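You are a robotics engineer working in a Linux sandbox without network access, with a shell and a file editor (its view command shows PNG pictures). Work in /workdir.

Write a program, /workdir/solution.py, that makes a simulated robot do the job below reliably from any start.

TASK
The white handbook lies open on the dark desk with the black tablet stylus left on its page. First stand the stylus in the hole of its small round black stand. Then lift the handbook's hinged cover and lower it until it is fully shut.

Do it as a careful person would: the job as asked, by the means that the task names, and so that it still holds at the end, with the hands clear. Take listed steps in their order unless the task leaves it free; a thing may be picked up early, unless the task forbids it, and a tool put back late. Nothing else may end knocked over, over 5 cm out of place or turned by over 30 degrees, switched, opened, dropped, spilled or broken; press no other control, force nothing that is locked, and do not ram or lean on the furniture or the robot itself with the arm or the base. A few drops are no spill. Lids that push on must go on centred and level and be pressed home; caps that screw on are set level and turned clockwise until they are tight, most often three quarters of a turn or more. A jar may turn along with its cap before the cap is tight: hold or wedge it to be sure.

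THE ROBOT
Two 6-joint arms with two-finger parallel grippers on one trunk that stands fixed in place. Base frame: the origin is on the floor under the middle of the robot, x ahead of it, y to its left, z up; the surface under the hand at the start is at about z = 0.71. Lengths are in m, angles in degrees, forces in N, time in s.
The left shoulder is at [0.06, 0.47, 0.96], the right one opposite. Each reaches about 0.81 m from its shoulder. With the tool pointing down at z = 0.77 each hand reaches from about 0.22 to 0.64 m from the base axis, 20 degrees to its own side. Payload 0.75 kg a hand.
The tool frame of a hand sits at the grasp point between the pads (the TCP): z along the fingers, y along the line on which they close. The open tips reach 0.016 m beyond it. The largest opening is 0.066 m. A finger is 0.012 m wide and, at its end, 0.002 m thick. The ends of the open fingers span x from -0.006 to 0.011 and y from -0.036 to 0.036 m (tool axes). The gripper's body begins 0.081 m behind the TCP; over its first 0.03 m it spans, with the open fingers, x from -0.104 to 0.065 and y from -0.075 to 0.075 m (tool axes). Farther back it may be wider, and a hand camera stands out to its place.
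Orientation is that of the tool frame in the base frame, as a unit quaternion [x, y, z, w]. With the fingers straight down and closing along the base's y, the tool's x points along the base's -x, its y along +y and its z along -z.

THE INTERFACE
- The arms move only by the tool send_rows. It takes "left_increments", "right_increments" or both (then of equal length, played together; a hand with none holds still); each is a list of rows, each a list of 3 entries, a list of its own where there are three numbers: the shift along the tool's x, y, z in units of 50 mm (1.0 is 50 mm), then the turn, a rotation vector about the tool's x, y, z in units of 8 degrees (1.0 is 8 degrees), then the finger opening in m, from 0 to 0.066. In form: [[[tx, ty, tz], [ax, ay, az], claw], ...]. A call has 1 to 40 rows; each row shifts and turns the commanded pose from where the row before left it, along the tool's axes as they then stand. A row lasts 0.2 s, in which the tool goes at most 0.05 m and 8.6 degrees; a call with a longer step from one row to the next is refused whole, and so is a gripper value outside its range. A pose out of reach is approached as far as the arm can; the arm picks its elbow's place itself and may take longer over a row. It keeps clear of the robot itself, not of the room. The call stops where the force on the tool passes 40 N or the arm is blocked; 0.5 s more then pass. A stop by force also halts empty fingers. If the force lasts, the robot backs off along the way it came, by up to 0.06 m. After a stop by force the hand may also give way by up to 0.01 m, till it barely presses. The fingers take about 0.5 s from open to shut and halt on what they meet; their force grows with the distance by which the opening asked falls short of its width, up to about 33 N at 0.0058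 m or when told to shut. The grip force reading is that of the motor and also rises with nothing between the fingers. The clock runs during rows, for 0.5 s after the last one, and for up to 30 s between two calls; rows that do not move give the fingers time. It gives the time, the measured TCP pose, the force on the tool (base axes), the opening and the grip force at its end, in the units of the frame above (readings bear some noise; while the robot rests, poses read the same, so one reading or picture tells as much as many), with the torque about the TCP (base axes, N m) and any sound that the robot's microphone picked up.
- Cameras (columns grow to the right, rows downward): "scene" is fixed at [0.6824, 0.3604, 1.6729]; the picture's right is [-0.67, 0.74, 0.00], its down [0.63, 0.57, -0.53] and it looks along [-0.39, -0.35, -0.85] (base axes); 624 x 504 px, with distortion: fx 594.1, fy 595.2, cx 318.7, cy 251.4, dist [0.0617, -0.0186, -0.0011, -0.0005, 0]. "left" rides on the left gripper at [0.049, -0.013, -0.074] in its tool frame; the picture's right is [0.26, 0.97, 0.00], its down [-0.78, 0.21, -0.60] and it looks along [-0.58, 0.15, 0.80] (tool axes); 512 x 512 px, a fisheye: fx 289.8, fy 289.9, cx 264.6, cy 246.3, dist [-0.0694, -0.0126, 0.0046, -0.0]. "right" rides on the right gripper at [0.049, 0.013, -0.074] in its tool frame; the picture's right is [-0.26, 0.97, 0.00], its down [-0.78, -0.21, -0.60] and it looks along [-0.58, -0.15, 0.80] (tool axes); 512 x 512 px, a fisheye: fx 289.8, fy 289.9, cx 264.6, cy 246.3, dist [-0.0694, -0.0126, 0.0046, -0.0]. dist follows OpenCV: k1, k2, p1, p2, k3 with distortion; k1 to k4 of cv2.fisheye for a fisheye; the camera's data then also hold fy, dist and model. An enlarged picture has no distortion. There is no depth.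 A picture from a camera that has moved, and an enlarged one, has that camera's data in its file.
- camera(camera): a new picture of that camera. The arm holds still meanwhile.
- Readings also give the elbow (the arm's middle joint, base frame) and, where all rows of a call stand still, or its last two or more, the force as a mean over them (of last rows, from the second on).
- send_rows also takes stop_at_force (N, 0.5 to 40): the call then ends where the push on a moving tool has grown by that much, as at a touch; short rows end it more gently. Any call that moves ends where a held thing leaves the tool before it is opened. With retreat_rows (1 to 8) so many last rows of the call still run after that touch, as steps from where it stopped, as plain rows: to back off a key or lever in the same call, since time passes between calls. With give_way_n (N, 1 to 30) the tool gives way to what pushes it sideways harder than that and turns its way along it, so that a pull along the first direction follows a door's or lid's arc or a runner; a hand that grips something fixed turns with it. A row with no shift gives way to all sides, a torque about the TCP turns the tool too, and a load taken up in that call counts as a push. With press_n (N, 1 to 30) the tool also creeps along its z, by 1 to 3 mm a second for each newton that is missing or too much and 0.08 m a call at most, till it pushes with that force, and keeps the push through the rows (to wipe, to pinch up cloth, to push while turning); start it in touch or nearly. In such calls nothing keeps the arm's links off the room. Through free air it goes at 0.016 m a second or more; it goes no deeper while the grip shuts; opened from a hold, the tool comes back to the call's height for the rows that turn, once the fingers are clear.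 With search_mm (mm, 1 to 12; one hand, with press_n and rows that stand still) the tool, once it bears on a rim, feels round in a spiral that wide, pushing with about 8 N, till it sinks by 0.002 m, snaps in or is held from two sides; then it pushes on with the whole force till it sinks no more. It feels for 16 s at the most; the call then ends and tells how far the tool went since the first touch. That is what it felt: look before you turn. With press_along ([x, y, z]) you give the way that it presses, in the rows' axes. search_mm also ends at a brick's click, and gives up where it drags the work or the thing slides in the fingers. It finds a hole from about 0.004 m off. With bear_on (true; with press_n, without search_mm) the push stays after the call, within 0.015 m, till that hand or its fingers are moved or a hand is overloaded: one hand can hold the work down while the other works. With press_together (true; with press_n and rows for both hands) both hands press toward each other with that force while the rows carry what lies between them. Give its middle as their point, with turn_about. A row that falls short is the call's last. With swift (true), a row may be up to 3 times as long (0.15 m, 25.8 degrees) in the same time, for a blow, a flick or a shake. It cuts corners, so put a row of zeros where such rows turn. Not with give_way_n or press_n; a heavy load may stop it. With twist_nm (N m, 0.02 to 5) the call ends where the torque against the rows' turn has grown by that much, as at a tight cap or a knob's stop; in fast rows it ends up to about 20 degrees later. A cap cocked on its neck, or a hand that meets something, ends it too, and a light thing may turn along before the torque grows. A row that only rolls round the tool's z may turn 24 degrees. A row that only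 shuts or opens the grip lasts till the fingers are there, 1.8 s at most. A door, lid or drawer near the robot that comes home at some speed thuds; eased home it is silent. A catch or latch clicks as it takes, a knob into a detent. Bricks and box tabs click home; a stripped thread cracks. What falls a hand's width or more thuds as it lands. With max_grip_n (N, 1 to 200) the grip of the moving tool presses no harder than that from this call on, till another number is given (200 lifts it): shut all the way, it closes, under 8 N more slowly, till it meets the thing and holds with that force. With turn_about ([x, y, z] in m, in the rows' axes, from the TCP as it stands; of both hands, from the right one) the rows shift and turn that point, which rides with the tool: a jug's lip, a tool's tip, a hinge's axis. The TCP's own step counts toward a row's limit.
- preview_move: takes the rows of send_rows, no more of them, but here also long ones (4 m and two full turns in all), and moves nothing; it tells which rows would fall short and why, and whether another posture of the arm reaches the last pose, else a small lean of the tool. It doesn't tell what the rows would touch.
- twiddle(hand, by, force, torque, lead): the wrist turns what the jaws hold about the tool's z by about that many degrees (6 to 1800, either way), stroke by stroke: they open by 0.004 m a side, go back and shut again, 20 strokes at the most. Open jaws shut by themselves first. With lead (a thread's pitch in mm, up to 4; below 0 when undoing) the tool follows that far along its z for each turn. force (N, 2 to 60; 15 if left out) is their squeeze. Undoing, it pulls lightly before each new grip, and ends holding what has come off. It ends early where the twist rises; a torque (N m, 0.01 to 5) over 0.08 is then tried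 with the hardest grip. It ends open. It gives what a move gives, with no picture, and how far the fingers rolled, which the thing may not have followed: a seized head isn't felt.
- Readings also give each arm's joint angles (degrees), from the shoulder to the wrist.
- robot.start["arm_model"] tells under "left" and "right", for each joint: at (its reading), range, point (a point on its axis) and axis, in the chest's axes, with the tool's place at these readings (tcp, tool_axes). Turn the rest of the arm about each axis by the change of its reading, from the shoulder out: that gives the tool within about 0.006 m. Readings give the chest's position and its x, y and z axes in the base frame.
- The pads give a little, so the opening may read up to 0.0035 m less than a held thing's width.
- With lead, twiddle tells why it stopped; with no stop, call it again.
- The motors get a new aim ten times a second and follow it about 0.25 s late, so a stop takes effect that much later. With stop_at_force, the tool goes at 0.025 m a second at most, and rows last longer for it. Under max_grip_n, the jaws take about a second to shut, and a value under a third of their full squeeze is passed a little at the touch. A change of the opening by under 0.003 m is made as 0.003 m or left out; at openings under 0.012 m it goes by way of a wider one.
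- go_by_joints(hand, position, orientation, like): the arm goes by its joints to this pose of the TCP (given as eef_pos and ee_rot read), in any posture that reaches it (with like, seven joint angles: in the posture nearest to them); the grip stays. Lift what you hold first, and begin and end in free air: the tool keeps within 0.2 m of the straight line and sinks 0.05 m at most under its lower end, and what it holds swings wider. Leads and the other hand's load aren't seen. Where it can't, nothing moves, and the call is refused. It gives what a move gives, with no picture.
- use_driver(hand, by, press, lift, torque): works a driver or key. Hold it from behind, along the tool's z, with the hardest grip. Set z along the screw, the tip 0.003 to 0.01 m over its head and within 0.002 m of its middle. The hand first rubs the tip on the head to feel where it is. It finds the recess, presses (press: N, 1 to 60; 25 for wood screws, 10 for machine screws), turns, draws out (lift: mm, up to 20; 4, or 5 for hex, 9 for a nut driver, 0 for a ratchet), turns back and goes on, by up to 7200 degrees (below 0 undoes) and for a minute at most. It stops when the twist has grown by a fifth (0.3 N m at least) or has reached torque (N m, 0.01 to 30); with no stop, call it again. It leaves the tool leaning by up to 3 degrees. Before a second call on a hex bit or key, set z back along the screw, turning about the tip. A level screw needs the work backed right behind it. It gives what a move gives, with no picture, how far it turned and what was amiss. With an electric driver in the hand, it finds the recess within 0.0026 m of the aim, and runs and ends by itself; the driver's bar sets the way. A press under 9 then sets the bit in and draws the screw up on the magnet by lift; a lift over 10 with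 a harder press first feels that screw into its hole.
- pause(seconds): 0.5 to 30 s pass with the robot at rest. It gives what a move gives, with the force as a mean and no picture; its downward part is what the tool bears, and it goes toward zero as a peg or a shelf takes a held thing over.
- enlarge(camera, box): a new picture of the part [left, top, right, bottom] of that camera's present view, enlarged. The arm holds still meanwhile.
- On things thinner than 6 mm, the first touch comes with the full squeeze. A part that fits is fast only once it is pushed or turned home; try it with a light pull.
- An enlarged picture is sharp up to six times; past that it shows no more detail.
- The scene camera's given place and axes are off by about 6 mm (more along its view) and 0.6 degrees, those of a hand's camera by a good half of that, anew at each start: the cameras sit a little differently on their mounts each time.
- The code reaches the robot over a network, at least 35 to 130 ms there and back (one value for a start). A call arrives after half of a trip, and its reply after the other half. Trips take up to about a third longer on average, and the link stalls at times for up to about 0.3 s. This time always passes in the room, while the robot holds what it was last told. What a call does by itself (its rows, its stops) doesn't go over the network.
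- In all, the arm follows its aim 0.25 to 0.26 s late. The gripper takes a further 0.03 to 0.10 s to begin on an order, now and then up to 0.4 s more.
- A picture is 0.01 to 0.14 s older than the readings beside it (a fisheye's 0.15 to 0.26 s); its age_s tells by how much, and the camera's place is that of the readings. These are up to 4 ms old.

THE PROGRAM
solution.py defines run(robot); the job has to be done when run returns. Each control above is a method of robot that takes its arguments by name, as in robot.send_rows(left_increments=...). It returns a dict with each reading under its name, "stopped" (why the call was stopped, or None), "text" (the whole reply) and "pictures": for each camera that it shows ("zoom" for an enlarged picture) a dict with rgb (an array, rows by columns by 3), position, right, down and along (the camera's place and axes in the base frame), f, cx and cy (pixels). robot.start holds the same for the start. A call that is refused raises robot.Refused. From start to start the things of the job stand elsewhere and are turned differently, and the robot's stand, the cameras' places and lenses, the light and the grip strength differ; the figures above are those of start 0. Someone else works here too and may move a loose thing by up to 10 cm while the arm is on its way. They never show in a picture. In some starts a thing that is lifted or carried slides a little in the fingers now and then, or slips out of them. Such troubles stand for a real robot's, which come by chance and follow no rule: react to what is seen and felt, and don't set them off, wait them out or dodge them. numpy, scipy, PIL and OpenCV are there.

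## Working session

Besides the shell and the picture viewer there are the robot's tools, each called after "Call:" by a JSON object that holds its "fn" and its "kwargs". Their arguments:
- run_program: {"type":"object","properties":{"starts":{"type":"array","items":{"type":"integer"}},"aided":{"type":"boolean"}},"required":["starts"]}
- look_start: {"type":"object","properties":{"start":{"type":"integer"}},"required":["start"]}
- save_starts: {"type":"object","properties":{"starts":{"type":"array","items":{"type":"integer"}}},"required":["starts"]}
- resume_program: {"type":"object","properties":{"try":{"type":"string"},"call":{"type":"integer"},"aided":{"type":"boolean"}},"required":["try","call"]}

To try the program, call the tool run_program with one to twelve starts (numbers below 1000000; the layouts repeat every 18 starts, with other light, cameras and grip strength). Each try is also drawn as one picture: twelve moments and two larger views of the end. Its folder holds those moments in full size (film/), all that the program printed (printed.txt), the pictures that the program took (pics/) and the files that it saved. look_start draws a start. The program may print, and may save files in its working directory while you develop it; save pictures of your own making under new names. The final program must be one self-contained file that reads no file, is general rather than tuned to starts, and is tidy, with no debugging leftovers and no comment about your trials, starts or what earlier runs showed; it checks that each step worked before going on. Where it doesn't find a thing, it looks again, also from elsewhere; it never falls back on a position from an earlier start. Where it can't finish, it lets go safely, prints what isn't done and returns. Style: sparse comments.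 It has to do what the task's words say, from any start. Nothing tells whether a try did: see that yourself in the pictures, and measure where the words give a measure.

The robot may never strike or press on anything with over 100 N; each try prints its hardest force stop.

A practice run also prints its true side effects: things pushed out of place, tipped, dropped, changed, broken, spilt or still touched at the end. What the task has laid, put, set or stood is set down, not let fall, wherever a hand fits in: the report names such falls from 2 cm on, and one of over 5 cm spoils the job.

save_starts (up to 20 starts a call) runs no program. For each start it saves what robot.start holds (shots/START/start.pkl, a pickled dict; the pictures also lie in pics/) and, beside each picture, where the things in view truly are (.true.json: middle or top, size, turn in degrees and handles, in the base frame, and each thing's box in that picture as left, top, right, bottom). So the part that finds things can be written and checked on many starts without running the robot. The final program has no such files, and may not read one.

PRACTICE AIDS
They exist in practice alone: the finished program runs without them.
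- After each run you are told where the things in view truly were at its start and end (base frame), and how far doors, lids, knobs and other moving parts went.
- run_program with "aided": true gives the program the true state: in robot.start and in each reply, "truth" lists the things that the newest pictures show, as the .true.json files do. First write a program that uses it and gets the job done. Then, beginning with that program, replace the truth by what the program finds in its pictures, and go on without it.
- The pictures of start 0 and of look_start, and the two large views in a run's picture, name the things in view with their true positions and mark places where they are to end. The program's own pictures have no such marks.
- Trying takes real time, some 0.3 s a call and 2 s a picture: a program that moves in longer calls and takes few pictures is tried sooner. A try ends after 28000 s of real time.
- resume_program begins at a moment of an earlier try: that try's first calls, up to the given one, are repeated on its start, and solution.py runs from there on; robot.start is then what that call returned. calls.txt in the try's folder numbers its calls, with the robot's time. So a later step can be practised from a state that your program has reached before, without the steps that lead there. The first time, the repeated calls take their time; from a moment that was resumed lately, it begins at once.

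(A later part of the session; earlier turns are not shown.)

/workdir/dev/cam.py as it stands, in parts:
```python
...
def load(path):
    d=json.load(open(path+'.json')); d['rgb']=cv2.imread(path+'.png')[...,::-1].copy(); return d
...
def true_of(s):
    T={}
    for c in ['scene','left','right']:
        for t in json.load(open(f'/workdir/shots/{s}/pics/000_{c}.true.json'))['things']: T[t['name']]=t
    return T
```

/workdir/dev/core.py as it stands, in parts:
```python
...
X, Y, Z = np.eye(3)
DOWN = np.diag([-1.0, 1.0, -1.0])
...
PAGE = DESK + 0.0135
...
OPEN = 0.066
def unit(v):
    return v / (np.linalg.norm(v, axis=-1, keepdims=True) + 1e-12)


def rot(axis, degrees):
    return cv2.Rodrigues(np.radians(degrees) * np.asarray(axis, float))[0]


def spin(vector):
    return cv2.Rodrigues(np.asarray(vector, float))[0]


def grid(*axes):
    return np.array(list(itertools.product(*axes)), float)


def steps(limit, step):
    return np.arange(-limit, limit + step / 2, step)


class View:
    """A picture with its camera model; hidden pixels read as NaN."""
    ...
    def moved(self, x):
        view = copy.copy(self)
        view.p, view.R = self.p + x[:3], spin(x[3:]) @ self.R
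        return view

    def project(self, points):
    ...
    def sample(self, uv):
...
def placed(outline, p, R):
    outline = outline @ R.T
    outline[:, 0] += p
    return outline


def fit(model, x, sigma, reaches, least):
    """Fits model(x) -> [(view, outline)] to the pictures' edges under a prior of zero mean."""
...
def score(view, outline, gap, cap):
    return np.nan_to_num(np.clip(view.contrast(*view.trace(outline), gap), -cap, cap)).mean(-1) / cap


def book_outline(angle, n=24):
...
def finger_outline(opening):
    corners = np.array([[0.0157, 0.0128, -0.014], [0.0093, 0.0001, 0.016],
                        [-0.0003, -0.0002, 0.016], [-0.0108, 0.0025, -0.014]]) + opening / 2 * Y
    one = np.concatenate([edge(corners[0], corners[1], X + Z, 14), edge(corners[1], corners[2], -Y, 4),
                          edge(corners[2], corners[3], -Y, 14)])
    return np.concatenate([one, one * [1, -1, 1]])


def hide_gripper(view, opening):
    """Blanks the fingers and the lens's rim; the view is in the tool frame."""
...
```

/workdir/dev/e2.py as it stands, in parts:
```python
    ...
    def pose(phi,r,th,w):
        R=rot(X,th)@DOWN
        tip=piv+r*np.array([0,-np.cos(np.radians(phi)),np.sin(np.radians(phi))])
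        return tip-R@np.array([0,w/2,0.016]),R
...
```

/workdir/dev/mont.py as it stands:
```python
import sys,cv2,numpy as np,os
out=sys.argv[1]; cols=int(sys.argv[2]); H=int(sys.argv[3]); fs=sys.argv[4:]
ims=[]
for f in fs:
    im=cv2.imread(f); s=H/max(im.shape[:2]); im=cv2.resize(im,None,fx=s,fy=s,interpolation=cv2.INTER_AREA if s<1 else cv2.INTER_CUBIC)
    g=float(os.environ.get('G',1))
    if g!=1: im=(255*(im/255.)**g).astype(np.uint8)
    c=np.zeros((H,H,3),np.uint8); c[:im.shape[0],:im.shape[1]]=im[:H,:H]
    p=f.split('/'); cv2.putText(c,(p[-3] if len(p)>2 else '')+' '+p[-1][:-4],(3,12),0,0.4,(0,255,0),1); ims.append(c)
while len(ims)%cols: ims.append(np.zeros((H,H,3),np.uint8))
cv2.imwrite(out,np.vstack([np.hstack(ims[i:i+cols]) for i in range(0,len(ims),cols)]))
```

View /workdir/dev/m.png

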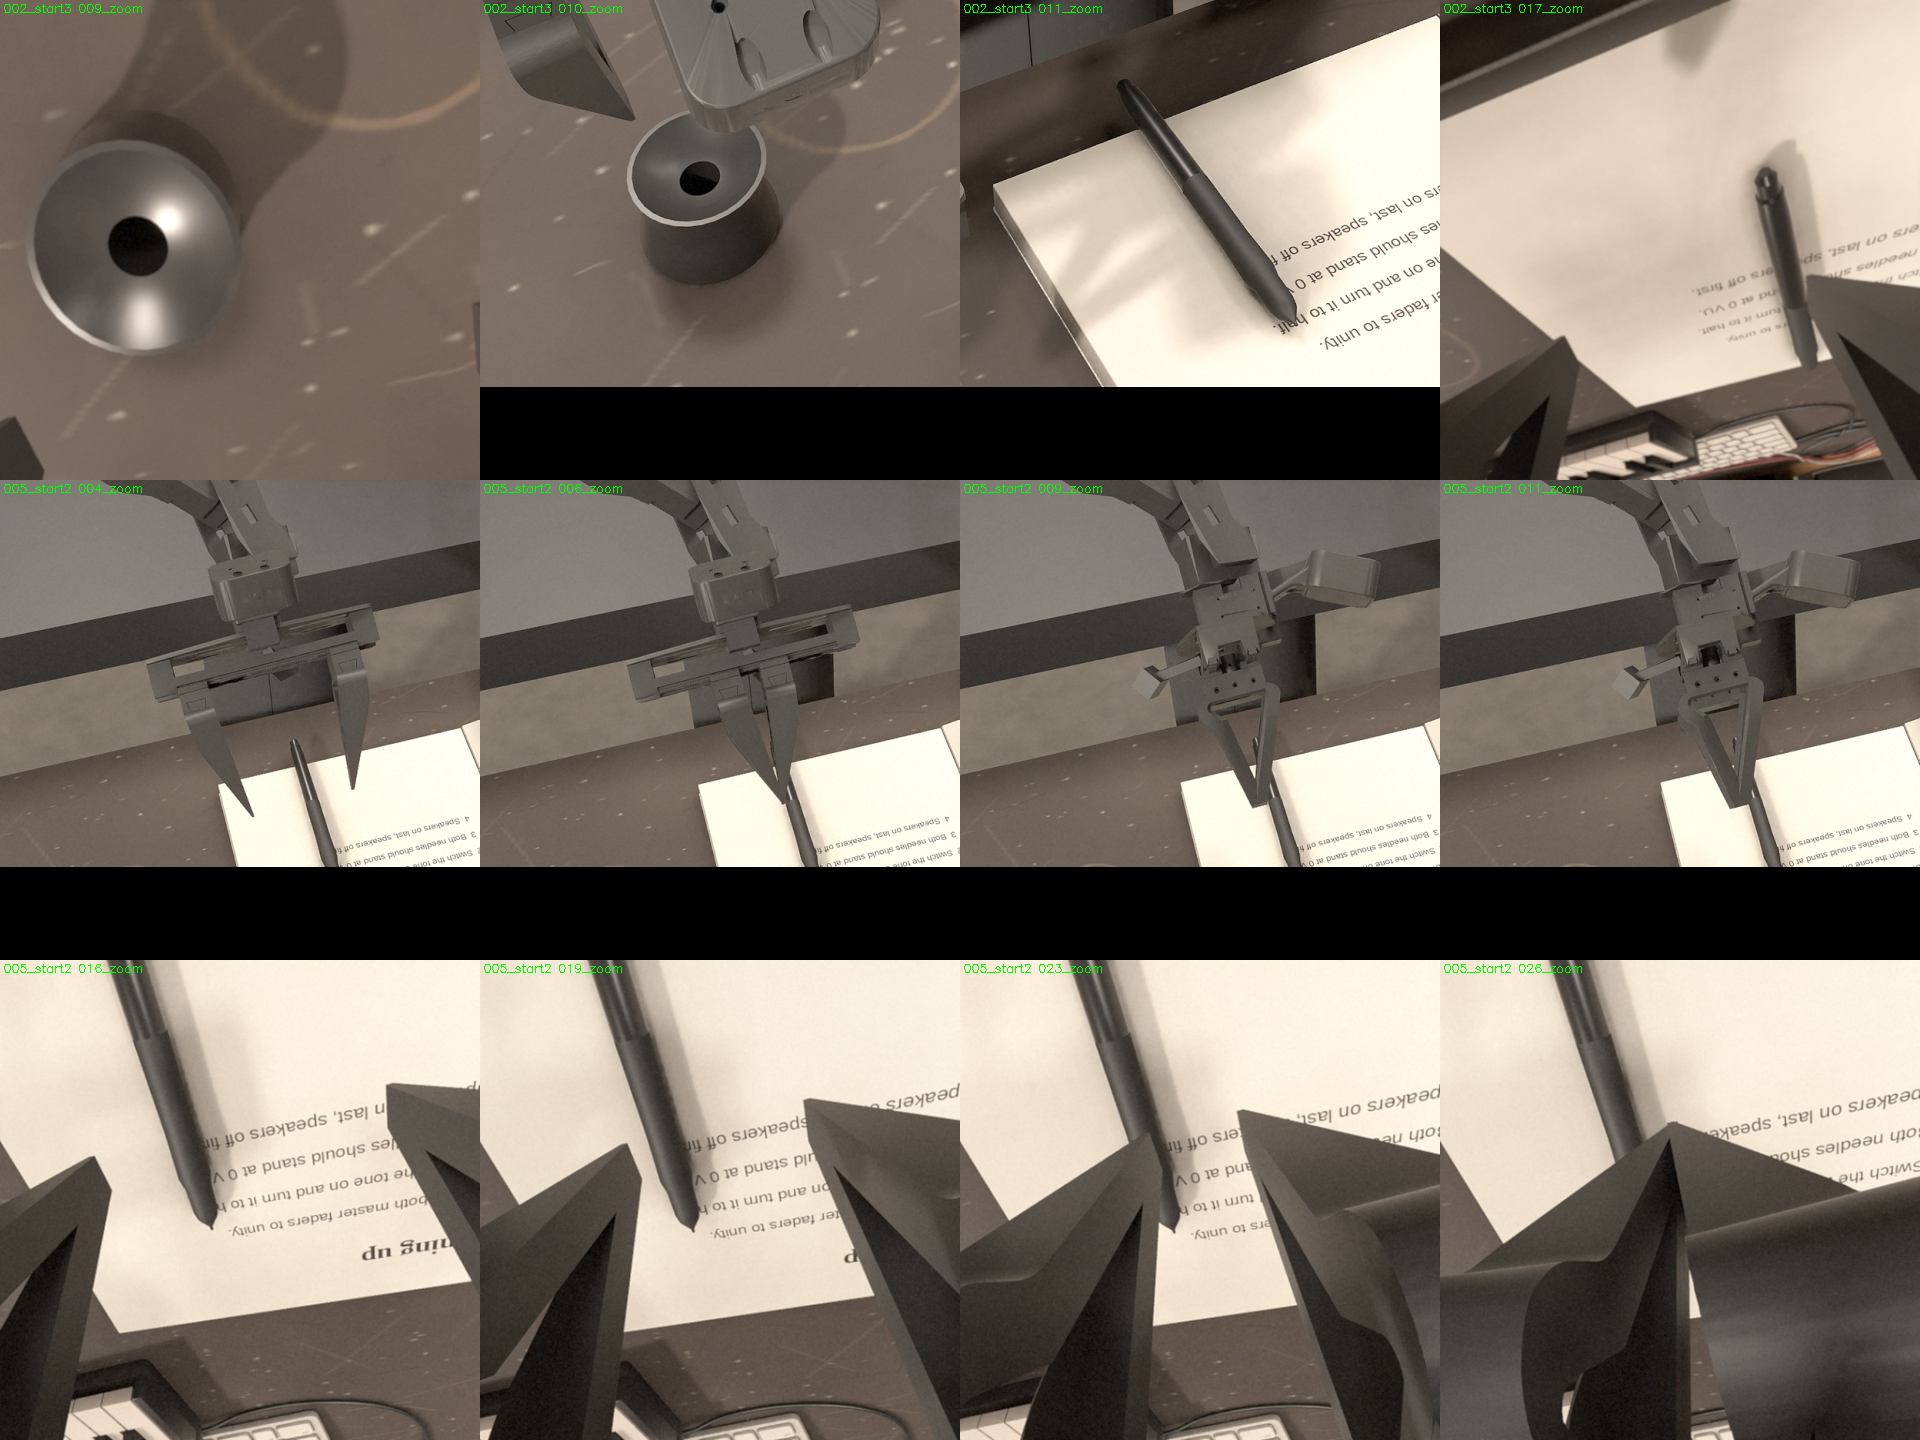

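```bash
cd /workdir/dev; cat > t9.py <<'EOF'
from core import *
from cam import load,true_of
T=true_of(3); print(T['stylus'],T['pen stand'])
v=View(load('../runs/002_start3/pics/011_zoom')); c=np.array(T['stylus']['centre'])
print(v.p,v.f)
# rectify on the plane through the axis that faces the camera
d=X; n=unit(np.cross(d,v.p-c))
s=np.arange(-0.1,0.1,0.000125); t=np.arange(-0.025,0.025,0.000125)
P=c+s[None,:,None]*d+t[:,None,None]*n
g=np.nan_to_num(v.sample(v.project(P)))
im=cv2.cvtColor((255*(g/255)**0.6).astype(np.uint8),cv2.COLOR_GRAY2BGR)
for k in range(0,1600,80): cv2.line(im,(k,0),(k,20),(0,0,255),1); cv2.putText(im,str(k//8),(k+2,30),0,0.4,(0,0,255))
for k in range(0,400,40): cv2.line(im,(0,k),(20,k),(0,0,255),1)
v=View(load('../runs/002_start3/pics/010_zoom')); 
z=cv2.imread('../runs/002_start3/pics/010_zoom.png')[120:400,160:440]
z=cv2.resize((255*(z/255)**0.6).astype(np.uint8),None,fx=2.8,fy=2.8,interpolation=cv2.INTER_CUBIC)
z2=cv2.imread('../runs/002_start3/pics/009_zoom.png')[110:390,10:290]
z2=cv2.resize((255*(z2/255)**0.6).astype(np.uint8),None,fx=2.8,fy=2.8,interpolation=cv2.INTER_CUBIC)
b=np.zeros((784,1600,3),np.uint8); b[:,:784]=z; b[:,800:1584]=z2
cv2.imwrite('m.png',np.vstack([im,b]))
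EOF
python3 t9.py
```

```text
{'name': 'stylus', 'centre': [0.294, -0.038, 0.73], 'size': [0.012, 0.011, 0.153], 'yaw': -90.0, 'tilt': 91, 'foot_top_z': [0.723, 0.736], 'box': [313, 26, 345, 127]} {'name': 'pen stand', 'centre': [0.371, -0.263, 0.723], 'size': [0.042, 0.042, 0.027], 'yaw': -116.0, 'tilt': 0, 'foot_top_z': [0.71, 0.737], 'box': [171, 148, 206, 183]}
[ 0.8622 -0.3315  1.4183] [2963.8 2963.8]
```

View /workdir/dev/m.png

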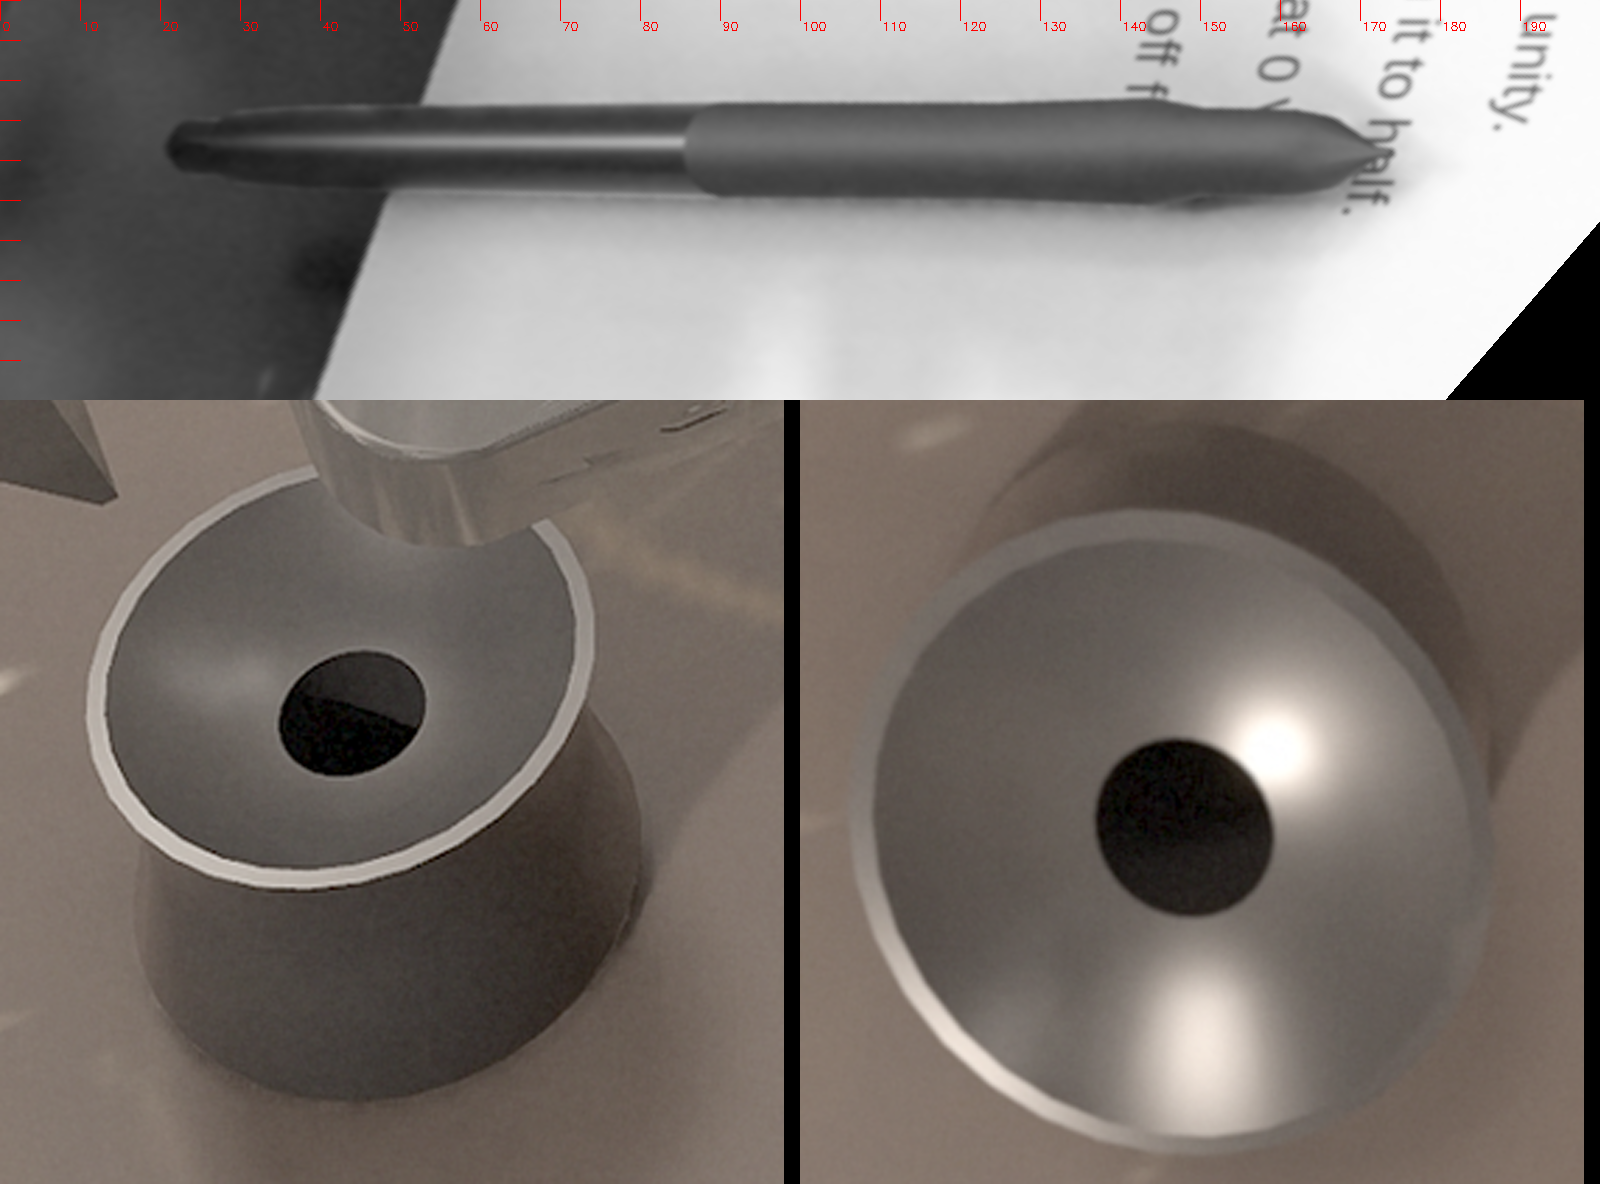

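```bash
cd /workdir/dev; cat > arm.py <<'EOF'


def turn_between(R0, R1):
    return Rotation.from_matrix(R1 @ R0.T).as_rotvec()


def clipped(v, limit):
    return v * min(1.0, limit / (np.linalg.norm(v) + 1e-12))


class Arm:
    """One arm. Its pose is the motors' reading plus the correction that its camera last gave."""

    def __init__(self, robot, side):
        self.robot, self.side = robot, side
        self.shift, self.turn, self.mount = np.zeros(3), np.eye(3), np.zeros(6)
        self.opening = OPEN
        self.read(robot.start)
        self.aim = self.read_p, self.read_R
        self.lead = np.zeros(6)

    def read(self, reply):
        self.reply = reply
        self.read_p = np.array(reply[self.side + "_eef_pos"], float)
        self.read_R = Rotation.from_quat(reply[self.side + "_ee_rot"]).as_matrix()
        self.width = reply[self.side + "_grip_width"]

    @property
    def p(self):
        return self.read_p + self.shift

    @property
    def R(self):
        return self.turn @ self.read_R

    def rows(self, poses, step):
        rows, (p, R) = [], self.aim
        for goal_p, goal_R in poses:
            goal_p, goal_R = goal_p - self.shift + self.lead[:3], spin(self.lead[3:]) @ self.turn.T @ goal_R
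            turn = R.T @ turn_between(R, goal_R)
            n = max(1, int(np.ceil(max(np.linalg.norm(goal_p - p) / step, np.linalg.norm(turn) / min(4 * step, 0.12)))))
            for _ in range(n):
                rows.append([(R.T @ (goal_p - p) / n / 0.05).tolist(), (np.degrees(turn) / n / 8).tolist(), self.opening])
                R = R @ spin(turn / n)
            p, R = goal_p, goal_R
        return rows, (p, R)

    def follow(self, poses, step=0.025, **options):
        rows, self.aim = self.rows(poses, step)
        for i in range(0, len(rows), 40):
            self.read(self.robot.send_rows(**{self.side + "_increments": rows[i:i + 40]}, **options))
            if self.reply["stopped"]:
                print('STOP', self.reply['text'][:400])
                self.aim, self.lead = (self.read_p, self.read_R), np.zeros(6)
                return False
        return True

    def go(self, p, R, step=0.025):
        return self.follow([(p, R)], step)

    def settle(self, p, R, within=0.001, step=0.015, tries=12):
        """Leads the command past the goal until the soft joints have got there."""
        for i in range(tries):
            if not self.go(p, R, step):
                return False
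            miss, twist = p - self.p, turn_between(self.R, R)
            if np.linalg.norm(miss) < within and np.linalg.norm(twist) < 10 * within:
                self.n = i + 1
                return True
            self.lead = np.r_[clipped(self.lead[:3] + miss, 0.025), clipped(self.lead[3:] + twist, 0.07)]
        self.n = -1
        return False

    def grip(self, opening, **options):
        self.opening = opening
        self.read(self.robot.send_rows(**{self.side + "_increments": [[[0, 0, 0], [0, 0, 0], opening]] * 4}, **options))

    def tool_view(self, picture):
        view = View(picture)
        view.p, view.R = self.read_R.T @ (view.p - self.read_p), self.read_R.T @ view.R
        return view

    def calibrate(self):
        """Finds the camera's place on its mount from the fingers' outlines against the paper."""
        view, fingers = self.tool_view(self.robot.camera(camera=self.side)["pictures"][self.side]), finger_outline(self.width)
        shifts = grid(steps(0.008, 0.002), steps(0.008, 0.002), steps(0.012, 0.004))
        best = score(view, fingers - shifts[:, None, None] * X[:, None], 4, 0.5).argmax()
        mount, seen, _ = fit(lambda x: [(view.moved(x), fingers)], np.r_[shifts[best], 0, 0, 0],
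                             [0.004] * 3 + [0.002] * 3, (6, 4, 2, 2), 0.1)
        print('mount', mount[:3] * 1e3, seen.sum())
        if seen.mean() > 0.6:
            self.mount = mount
        return seen.mean() > 0.6

    def view(self, picture):
        view = self.tool_view(picture).moved(self.mount)
        hide_gripper(view, self.width)
        view.p, view.R = self.p + self.R @ view.p, self.R @ view.R
        return view

    def look(self):
        return self.view(self.robot.camera(camera=self.side)["pictures"][self.side])

    def correct(self, view, x):
        """Takes over a correction of the camera's pose."""
        R = spin(x[3:])
        self.shift = view.p + x[:3] + R @ (self.p - view.p) - self.read_p
        self.turn = R @ self.turn

    def localise(self, outline, span=12):
        view = self.look()
        turns = np.radians(grid(*[steps(span, 2)] * 3))
        spins = Rotation.from_rotvec(turns).as_matrix()
        sparse = placed(outline[::2], -view.p, np.eye(3))
        trials = np.einsum("nij,mki->nmkj", spins, sparse) + X[:, None] * view.p
        best = turns[score(view, trials, 7, 0.7).argmax()]
        x, seen, C = fit(lambda x: [(view.moved(x), outline)], np.r_[0, 0, 0, best], [0.008] * 3 + [0.08] * 3, (14, 8, 5, 3, 2), 0.2)
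        self.correct(view, x)
        print('localise', self.side, 'x', x[:3] * 1e3, np.degrees(x[3:]), 'seen', seen.sum(), 'shift', self.shift * 1e3,
              'turn', np.degrees(turn_between(np.eye(3), self.turn)))
EOF
cat > e6.py <<'EOF'
import pickle
np.set_printoptions(suppress=True,linewidth=200,precision=1)
def truth(r): return {t['name']:t for t in r.get('truth',[])}
def box(view,P,half):
    u=view.project(P); h,w=view.gray.shape; hw=half*w/h
    u=np.clip(u,[hw,half],[w-hw,h-half]); return [int(u[0]-hw),int(u[1]-half),int(u[0]+hw),int(u[1]+half)]
def run(robot):
    T=truth(robot.start); b=np.array(T['handbook']['centre'])*[1,1,0]
    O=placed(book_outline(170),b,np.eye(3)); S=View(robot.start['pictures']['scene'])
    h=Arm(robot,'right'); L=Arm(robot,'left')
    def say(tag):
        t=truth(h.reply).get('stylus',{})
        print(tag,'p',h.p*1e3,'aim-read',(h.aim[0]-h.read_p)*1e3,'n',getattr(h,'n',0),'w',h.width,'F',h.reply['right_wrist_force'],t.get('centre'),t.get('yaw'),t.get('tilt'),truth(h.reply).get('pen stand',{}).get('centre'))
    L.go(b+[-0.03,0.2,0.87],DOWN); L.calibrate(); L.localise(O)
    L.go(b+[-0.03,0.25,0.98],DOWN)
    h.go(b+[-0.03,-0.03,0.84],DOWN); h.calibrate(); h.localise(O)
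    h.opening=0.034
    for k in range(2):
        t=truth(robot.camera(camera='scene'))['stylus']; c=np.array(t['centre']); yaw=t['yaw']+90; d=rot(Z,yaw)@X
        R=rot(Z,yaw)@rot(Y,-30)@DOWN; s=0.09
        g=c+(0.0765-s)*d; g[2]=PAGE
        P=g-R@np.array([0.0095,0,0.016])-0.003*d
        h.settle(P+[0,0,0.035],R,0.002); say('above'); h.localise(O,6)
    h.settle(P+[0,0,0.016],R,0.0015); say('above'); h.localise(O,2)
    h.settle(P+[0,0,0.012],R,0.001); say('above')
    robot.enlarge(camera='scene',box=box(S,g,42))
    for z in (8,4,2,0,-2,-4):
        h.go(P+[0,0,z*1e-3],R,0.004); say('z%d'%z)
    robot.enlarge(camera='scene',box=box(S,g,42)); h.localise(O,2)
    h.grip(0.0); say('grip'); robot.camera(camera='right')
    h.go(P+[0,0,0.04],R,0.008); say('lift'); robot.enlarge(camera='scene',box=box(S,g,60)); robot.camera(camera='right')
    st=np.array(T['pen stand']['centre'])
    Ri=rot(Z,270)@rot(Y,60)@DOWN
    h.follow([(b+[-0.02,-0.08,0.88],R),(b+[0,-0.12,0.92],rot(Z,-90)@rot(Y,10)@DOWN),(np.r_[st[:2],0.885],Ri)])
    say('over'); L.go(b+[-0.03,0.15,0.97],rot(Z,-45)@DOWN); L.go(np.r_[st[0],st[1]+0.27,0.92],rot(Z,-90)@rot(Y,-15)@DOWN); L.localise(O)
    for k in range(3):
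        T=truth(robot.camera(camera='scene')); t=T['stylus']; st=np.array(T['pen stand']['centre']); print(t)
        c=np.array(t['centre'])
        h.settle(h.p+np.r_[st[:2],0.745+0.0765]-c,Ri,0.001); say('al')
        if k!=1:
            robot.enlarge(camera='scene',box=box(S,st+[0,0,0.04],50))
            v=L.look(); robot.enlarge(camera='left',box=box(v,st+[0,0,0.05],70)); robot.camera(camera='right')
EOF
cd ..; cat dev/core.py dev/arm.py dev/e6.py > solution.py
```

```text
(no output)
```

Call:
{"fn": "run_program", "kwargs": {"starts": [2], "aided": true}}

```text
start 2: the program ran to its end; ended at 70 s after 92 calls; force stops 1, the hardest at 40 N; side effects: stylus is still touched; picture: runs/008_start2/film.png
truly, at the start (base frame, m): stylus middle [0.344, -0.037, 0.73], turned -90.0 degrees; pen stand middle [0.49, -0.245, 0.723], turned -159.0 degrees; handbook cover middle [0.39, 0.219, 0.744], turned to 170.0 degrees (shut 0.0, open 170.0); handbook middle [0.39, 0.0, 0.717], turned -90.0 degrees; felt cleaning block middle [0.56, 0.2, 0.726], turned -78.0 degrees; test button middle [0.582, 0.335, 0.746], slid to -0.0 (shut 0.0, open 0.002)
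truly, at the end (base frame, m): stylus middle [0.49, -0.245, 0.822], turned 178.0 degrees; pen stand middle [0.49, -0.245, 0.723], turned -159.0 degrees; handbook cover middle [0.391, 0.221, 0.744], turned to 170.0 degrees (shut 0.0, open 170.0); low a piano key middle [0.587, -0.23, 0.734], turned to -0.0 degrees (shut 0.0, open 4.0); low b piano key middle [0.595, -0.251, 0.734], turned to -0.0 degrees (shut 0.0, open 4.0); low g piano key middle [0.584, -0.208, 0.734], turned to -0.0 degrees (shut 0.0, open 4.0); high c piano key middle [0.598, -0.27, 0.734], turned to -0.0 degrees (shut 0.0, open 4.0); high d piano key middle [0.596, -0.293, 0.734], turned to -0.0 degrees (shut 0.0, open 4.0); low f piano key middle [0.585, -0.185, 0.734], turned to -0.0 degrees (shut 0.0, open 4.0); low a sharp piano key middle [0.614, -0.236, 0.739], turned to -0.0 degrees (shut 0.0, open 4.0); low g sharp piano key middle [0.61, -0.215, 0.739], turned to -0.0 degrees (shut 0.0, open 4.0); high e piano key middle [0.604, -0.315, 0.734], turned to -0.0 degrees (shut 0.0, open 4.0); high c sharp piano key middle [0.62, -0.279, 0.739], turned to -0.0 degrees (shut 0.0, open 4.0); low e piano key middle [0.583, -0.167, 0.734], turned to -0.0 degrees (shut 0.0, open 4.0); low f sharp piano key middle [0.607, -0.194, 0.739], turned to -0.0 degrees (shut 0.0, open 4.0); high d sharp piano key middle [0.623, -0.3, 0.739], turned to -0.0 degrees (shut 0.0, open 4.0)
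truly, parts that move: handbook cover turns from 0 (shut) to 170 (open) degrees: 170 at the start, 170 to 170 on the way, 170 at the end; test button slides from 0 (shut) to 2 (open) mm: -0 at the start, -0 to -0 on the way, -0 at the end; ctrl key slides from 0 (shut) to 2 (open) mm: -0 at the start, -0 to -0 on the way, -0 at the end; low c piano key turns from 0 (shut) to 4 (open) degrees: -0 at the start, -0 to -0 on the way, -0 at the end; fn key slides from 0 (shut) to 2 (open) mm: -0 at the start, -0 to -0 on the way, -0 at the end; shift key slides from 0 (shut) to 2 (open) mm: -0 at the start, -0 to -0 on the way, -0 at the end; caps key slides from 0 (shut) to 2 (open) mm: -0 at the start, -0 to -0 on the way, -0 at the end; low d piano key turns from 0 (shut) to 4 (open) degrees: -0 at the start, -0 to -0 on the way, -0 at the end
-0.5  0.1  0. ] seen 34 shift [-4.3  7.4 -0.2] turn [-0.6 -1.   2.9]
above p [328.1 -36.8 754.5] aim-read [-2.2 -3.4 -6.3] n 5 w 0.034 F [-2.4, -5.6, 5.0] [0.344, -0.037, 0.73] -90.0 91 [0.49, -0.245, 0.723]
z8 p [327.3 -38.8 751.1] aim-read [-1.4 -1.4 -6.9] n 5 w 0.034 F [-0.6, -1.0, 4.8] [0.344, -0.037, 0.73] -90.0 91 [0.49, -0.245, 0.723]
z4 p [327.  -40.2 745. ] aim-read [-1.1  0.  -4.8] n 5 w 0.034 F [-3.3, -8.2, 7.2] [0.344, -0.037, 0.73] -90.0 91 [0.49, -0.245, 0.723]
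z2 p [326.9 -39.9 743.6] aim-read [-1.  -0.3 -5.4] n 5 w 0.034 F [-2.2, -6.5, 6.3] [0.344, -0.037, 0.73] -90.0 91 [0.49, -0.245, 0.723]
z0 p [326.9 -40.4 741.4] aim-read [-1.   0.2 -5.2] n 5 w 0.034 F [-3.1, -7.1, 7.2] [0.344, -0.037, 0.73] -90.0 91 [0.49, -0.245, 0.723]
z-2 p [326.9 -40.3 740.6] aim-read [-1.   0.1 -6.4] n 5 w 0.0338 F [-6.8, -14.9, 10.9] [0.344, -0.037, 0.73] -90.0 91 [0.49, -0.245, 0.723]
z-4 p [327.1 -39.4 740.7] aim-read [-1.2 -0.8 -8.5] n 5 w 0.0345 F [-5.3, -11.0, 13.5] [0.344, -0.037, 0.73] -90.0 91 [0.49, -0.245, 0.723]
localise right x [0.9 0.6 0.9] [ 0.3  0.1 -0.1] seen 30 shift [-3.5  8.   0.6] turn [-0.4 -0.9  2.8]
grip p [328.3 -37.9 741.4] aim-read [-1.6 -1.7 -8.4] n 5 w 0.0167 F [0.4, 4.0, 0.2] [0.345, -0.038, 0.73] -89.0 91 [0.49, -0.245, 0.723]
lift p [326.7 -40.7 772.8] aim-read [-0.8  0.5  3.5] n 5 w 0.0095 F [7.2, 14.4, -11.2] [0.343, -0.041, 0.761] -90.0 90 [0.49, -0.245, 0.723]
over p [ 485.2 -246.7  891.2] aim-read [  2.9  -1.5 -12. ] n 5 w 0.0095 F [-13.3, -1.2, 3.0] [0.483, -0.239, 0.868] 177.0 2 [0.49, -0.245, 0.723]
localise left x [-0.1 -2.8  7. ] [-1.4 -0.4  1.1] seen 59 shift [-0.1 -9.   9.4] turn [-3.  -2.7  1.5]
{'name': 'stylus', 'centre': [0.484, -0.239, 0.868], 'size': [0.012, 0.011, 0.153], 'yaw': 177.0, 'tilt': 2, 'foot_top_z': [0.792, 0.945]}
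al p [ 489.6 -253.4  843.6] aim-read [ 5.6 -1.3  5.1] n -1 w 0.0095 F [7.6, 1.9, -8.5] [0.486, -0.245, 0.82] 178.0 2 [0.49, -0.245, 0.723]
{'name': 'stylus', 'centre': [0.486, -0.245, 0.82], 'size': [0.012, 0.011, 0.153], 'yaw': 178.0, 'tilt': 2, 'foot_top_z': [0.744, 0.897]}
al p [ 495.1 -254.3  845.5] aim-read [ -2.2  -1.7 -14. ] n -1 w 0.0095 F [3.7, 0.2, 3.1] [0.492, -0.246, 0.822] 177.0 2 [0.49, -0.245, 0.723]
{'name': 'stylus', 'centre': [0.492, -0.246, 0.822], 'size': [0.012, 0.011, 0.153], 'yaw': 177.0, 'tilt': 2, 'foot_top_z': [0.745, 0.899]}
al p [ 492.8 -253.4  845.5] aim-read [  3.9  -3.1 -10.5] n 5 w 0.0095 F [-13.8, 0.7, 4.6] [0.489, -0.245, 0.822] 178.0 2 [0.49, -0.245, 0.723]
```

```bash
cd /workdir; head -30 runs/008_start2/printed.txt; ls runs/008_start2/pics/*.png; cat runs/008_start2/calls.txt | cut -c1-150 | head -100;  G=0.7 python3 dev/mont.py dev/m.png 5 400 $(ls runs/008_start2/pics/*.png | tail -n +4 | grep -v scene)
```

```text
mount [-2.   3.5  1.1] 52
localise left x [-4.4 -3.3 -0.8] [-1.6 -2.2  0.4] seen 70 shift [-1.7 -5.   0.8] turn [-1.6 -2.2  0.4]
mount [-0.  -2.9 -0.1] 54
localise right x [-1.9  3.   0.2] [-0.9 -1.2  2. ] seen 58 shift [0.  3.6 1.4] turn [-0.9 -1.2  2. ]
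above p [327.  -37.3 776.3] aim-read [ 1.   8.6 17.7] n 4 w 0.034 F [0.4, -2.0, -8.3] [0.344, -0.037, 0.73] -90.0 91 [0.49, -0.245, 0.723]
localise right x [-3.6  1.9 -1.7] [0.5 0.3 0.9] seen 38 shift [-3.6  7.1 -0.7] turn [-0.4 -1.   2.9]
above p [327.3 -36.3 778. ] aim-read [ 2.8  6.  16.7] n 2 w 0.034 F [0.1, -1.0, -9.2] [0.344, -0.037, 0.73] -90.0 91 [0.49, -0.245, 0.723]
localise right x [0.6 0.6 1.5] [ 0.3 -0.1  0. ] seen 38 shift [-2.9  7.9  0.9] turn [-0.1 -1.1  2.9]
above p [327.  -37.4 758.2] aim-read [ 3.2  8.2 15.7] n 11 w 0.034 F [0.8, 3.2, -7.5] [0.344, -0.037, 0.73] -90.0 91 [0.49, -0.245, 0.723]
localise right x [-1.3 -0.2 -1.1] [-0.5  0.1  0. ] seen 34 shift [-4.3  7.4 -0.2] turn [-0.6 -1.   2.9]
above p [328.1 -36.8 754.5] aim-read [-2.2 -3.4 -6.3] n 5 w 0.034 F [-2.4, -5.6, 5.0] [0.344, -0.037, 0.73] -90.0 91 [0.49, -0.245, 0.723]
z8 p [327.3 -38.8 751.1] aim-read [-1.4 -1.4 -6.9] n 5 w 0.034 F [-0.6, -1.0, 4.8] [0.344, -0.037, 0.73] -90.0 91 [0.49, -0.245, 0.723]
z4 p [327.  -40.2 745. ] aim-read [-1.1  0.  -4.8] n 5 w 0.034 F [-3.3, -8.2, 7.2] [0.344, -0.037, 0.73] -90.0 91 [0.49, -0.245, 0.723]
z2 p [326.9 -39.9 743.6] aim-read [-1.  -0.3 -5.4] n 5 w 0.034 F [-2.2, -6.5, 6.3] [0.344, -0.037, 0.73] -90.0 91 [0.49, -0.245, 0.723]
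z0 p [326.9 -40.4 741.4] aim-read [-1.   0.2 -5.2] n 5 w 0.034 F [-3.1, -7.1, 7.2] [0.344, -0.037, 0.73] -90.0 91 [0.49, -0.245, 0.723]
z-2 p [326.9 -40.3 740.6] aim-read [-1.   0.1 -6.4] n 5 w 0.0338 F [-6.8, -14.9, 10.9] [0.344, -0.037, 0.73] -90.0 91 [0.49, -0.245, 0.723]
z-4 p [327.1 -39.4 740.7] aim-read [-1.2 -0.8 -8.5] n 5 w 0.0345 F [-5.3, -11.0, 13.5] [0.344, -0.037, 0.73] -90.0 91 [0.49, -0.245, 0.723]
localise right x [0.9 0.6 0.9] [ 0.3  0.1 -0.1] seen 30 shift [-3.5  8.   0.6] turn [-0.4 -0.9  2.8]
grip p [328.3 -37.9 741.4] aim-read [-1.6 -1.7 -8.4] n 5 w 0.0167 F [0.4, 4.0, 0.2] [0.345, -0.038, 0.73] -89.0 91 [0.49, -0.245, 0.723]
lift p [326.7 -40.7 772.8] aim-read [-0.8  0.5  3.5] n 5 w 0.0095 F [7.2, 14.4, -11.2] [0.343, -0.041, 0.761] -90.0 90 [0.49, -0.245, 0.723]
over p [ 485.2 -246.7  891.2] aim-read [  2.9  -1.5 -12. ] n 5 w 0.0095 F [-13.3, -1.2, 3.0] [0.483, -0.239, 0.868] 177.0 2 [0.49, -0.245, 0.723]
localise left x [-0.1 -2.8  7. ] [-1.4 -0.4  1.1] seen 59 shift [-0.1 -9.   9.4] turn [-3.  -2.7  1.5]
{'name': 'stylus', 'centre': [0.484, -0.239, 0.868], 'size': [0.012, 0.011, 0.153], 'yaw': 177.0, 'tilt': 2, 'foot_top_z': [0.792, 0.945]}
al p [ 489.6 -253.4  843.6] aim-read [ 5.6 -1.3  5.1] n -1 w 0.0095 F [7.6, 1.9, -8.5] [0.486, -0.245, 0.82] 178.0 2 [0.49, -0.245, 0.723]
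{'name': 'stylus', 'centre': [0.486, -0.245, 0.82], 'size': [0.012, 0.011, 0.153], 'yaw': 178.0, 'tilt': 2, 'foot_top_z': [0.744, 0.897]}
al p [ 495.1 -254.3  845.5] aim-read [ -2.2  -1.7 -14. ] n -1 w 0.0095 F [3.7, 0.2, 3.1] [0.492, -0.246, 0.822] 177.0 2 [0.49, -0.245, 0.723]
{'name': 'stylus', 'centre': [0.492, -0.246, 0.822], 'size': [0.012, 0.011, 0.153], 'yaw': 177.0, 'tilt': 2, 'foot_top_z': [0.745, 0.899]}
al p [ 492.8 -253.4  845.5] aim-read [  3.9  -3.1 -10.5] n 5 w 0.0095 F [-13.8, 0.7, 4.6] [0.489, -0.245, 0.822] 178.0 2 [0.49, -0.245, 0.723]
runs/008_start2/pics/000_left.png
runs/008_start2/pics/000_right.png
runs/008_start2/pics/000_scene.png
runs/008_start2/pics/002_left.png
runs/008_start2/pics/003_left.png
runs/008_start2/pics/007_right.png
runs/008_start2/pics/008_right.png
runs/008_start2/pics/009_scene.png
runs/008_start2/pics/014_right.png
runs/008_start2/pics/015_scene.png
runs/008_start2/pics/018_right.png
runs/008_start2/pics/032_right.png
runs/008_start2/pics/038_zoom.png
runs/008_start2/pics/046_zoom.png
runs/008_start2/pics/047_right.png
runs/008_start2/pics/049_right.png
runs/008_start2/pics/052_zoom.png
runs/008_start2/pics/053_right.png
runs/008_start2/pics/058_left.png
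runs/008_start2/pics/059_scene.png
runs/008_start2/pics/073_zoom.png
runs/008_start2/pics/074_left.png
runs/008_start2/pics/075_zoom.png
runs/008_start2/pics/076_right.png
runs/008_start2/pics/077_scene.png
runs/008_start2/pics/091_scene.png
runs/008_start2/pics/097_zoom.png
runs/008_start2/pics/098_left.png
runs/008_start2/pics/099_zoom.png
runs/008_start2/pics/100_right.png
1 2.2 s send_rows
2 2.2 s camera
3 2.3 s camera
4 4.1 s send_rows
5 7.0 s send_rows
6 7.1 s camera
7 7.2 s camera
8 7.3 s camera
9 9.7 s send_rows
10 10.5 s send_rows
11 11.2 s send_rows
12 12.0 s send_rows
13 12.1 s camera
14 12.2 s camera
15 13.0 s send_rows
16 13.8 s send_rows
17 13.9 s camera
18 14.9 s send_rows
19 15.8 s send_rows
20 16.6 s send_rows
21 17.4 s send_rows
22 18.1 s send_rows
23 18.9 s send_rows
24 19.7 s send_rows
25 20.4 s send_rows
26 21.2 s send_rows
27 22.0 s send_rows
28 22.7 s send_rows
29 22.8 s camera
30 23.6 s send_rows
31 24.4 s send_rows
32 25.1 s send_rows
33 25.9 s send_rows
34 26.6 s send_rows
35 26.7 s enlarge
36 27.7 s send_rows
37 28.6 s send_rows
38 29.4 s send_rows
39 30.2 s send_rows
40 30.9 s send_rows
41 31.7 s send_rows
42 31.8 s enlarge
43 31.8 s camera
44 32.6 s send_rows
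45 32.7 s camera
46 34.4 s send_rows
47 34.5 s enlarge
48 34.6 s camera
49 41.3 s send_rows
50 43.5 s send_rows
51 45.9 s send_rows
52 45.9 s camera
53 46.1 s camera
54 47.3 s send_rows
55 48.1 s send_rows
56 48.9 s send_rows
57 49.7 s send_rows
58 50.4 s send_rows
59 51.2 s send_rows
60 52.0 s send_rows
61 52.7 s send_rows
62 53.5 s send_rows
63 54.3 s send_rows
64 55.0 s send_rows
65 55.8 s send_rows
66 55.9 s enlarge
67 55.9 s camera
68 56.0 s enlarge
69 56.1 s camera
70 56.1 s camera
71 56.9 s send_rows
72 57.7 s send_rows
73 58.5 s send_rows
74 59.2 s send_rows
75 60.0 s send_rows
76 60.8 s send_rows
77 61.5 s send_rows
78 62.3 s send_rows
79 63.0 s send_rows
80 63.9 s send_rows
81 64.7 s send_rows
82 65.5 s send_rows
83 65.6 s camera
84 66.5 s send_rows
85 67.3 s send_rows
86 68.0 s send_rows
87 68.8 s send_rows
88 69.6 s send_rows
89 69.6 s enlarge
90 69.7 s camera
91 69.8 s enlarge
92 69.8 s camera
```

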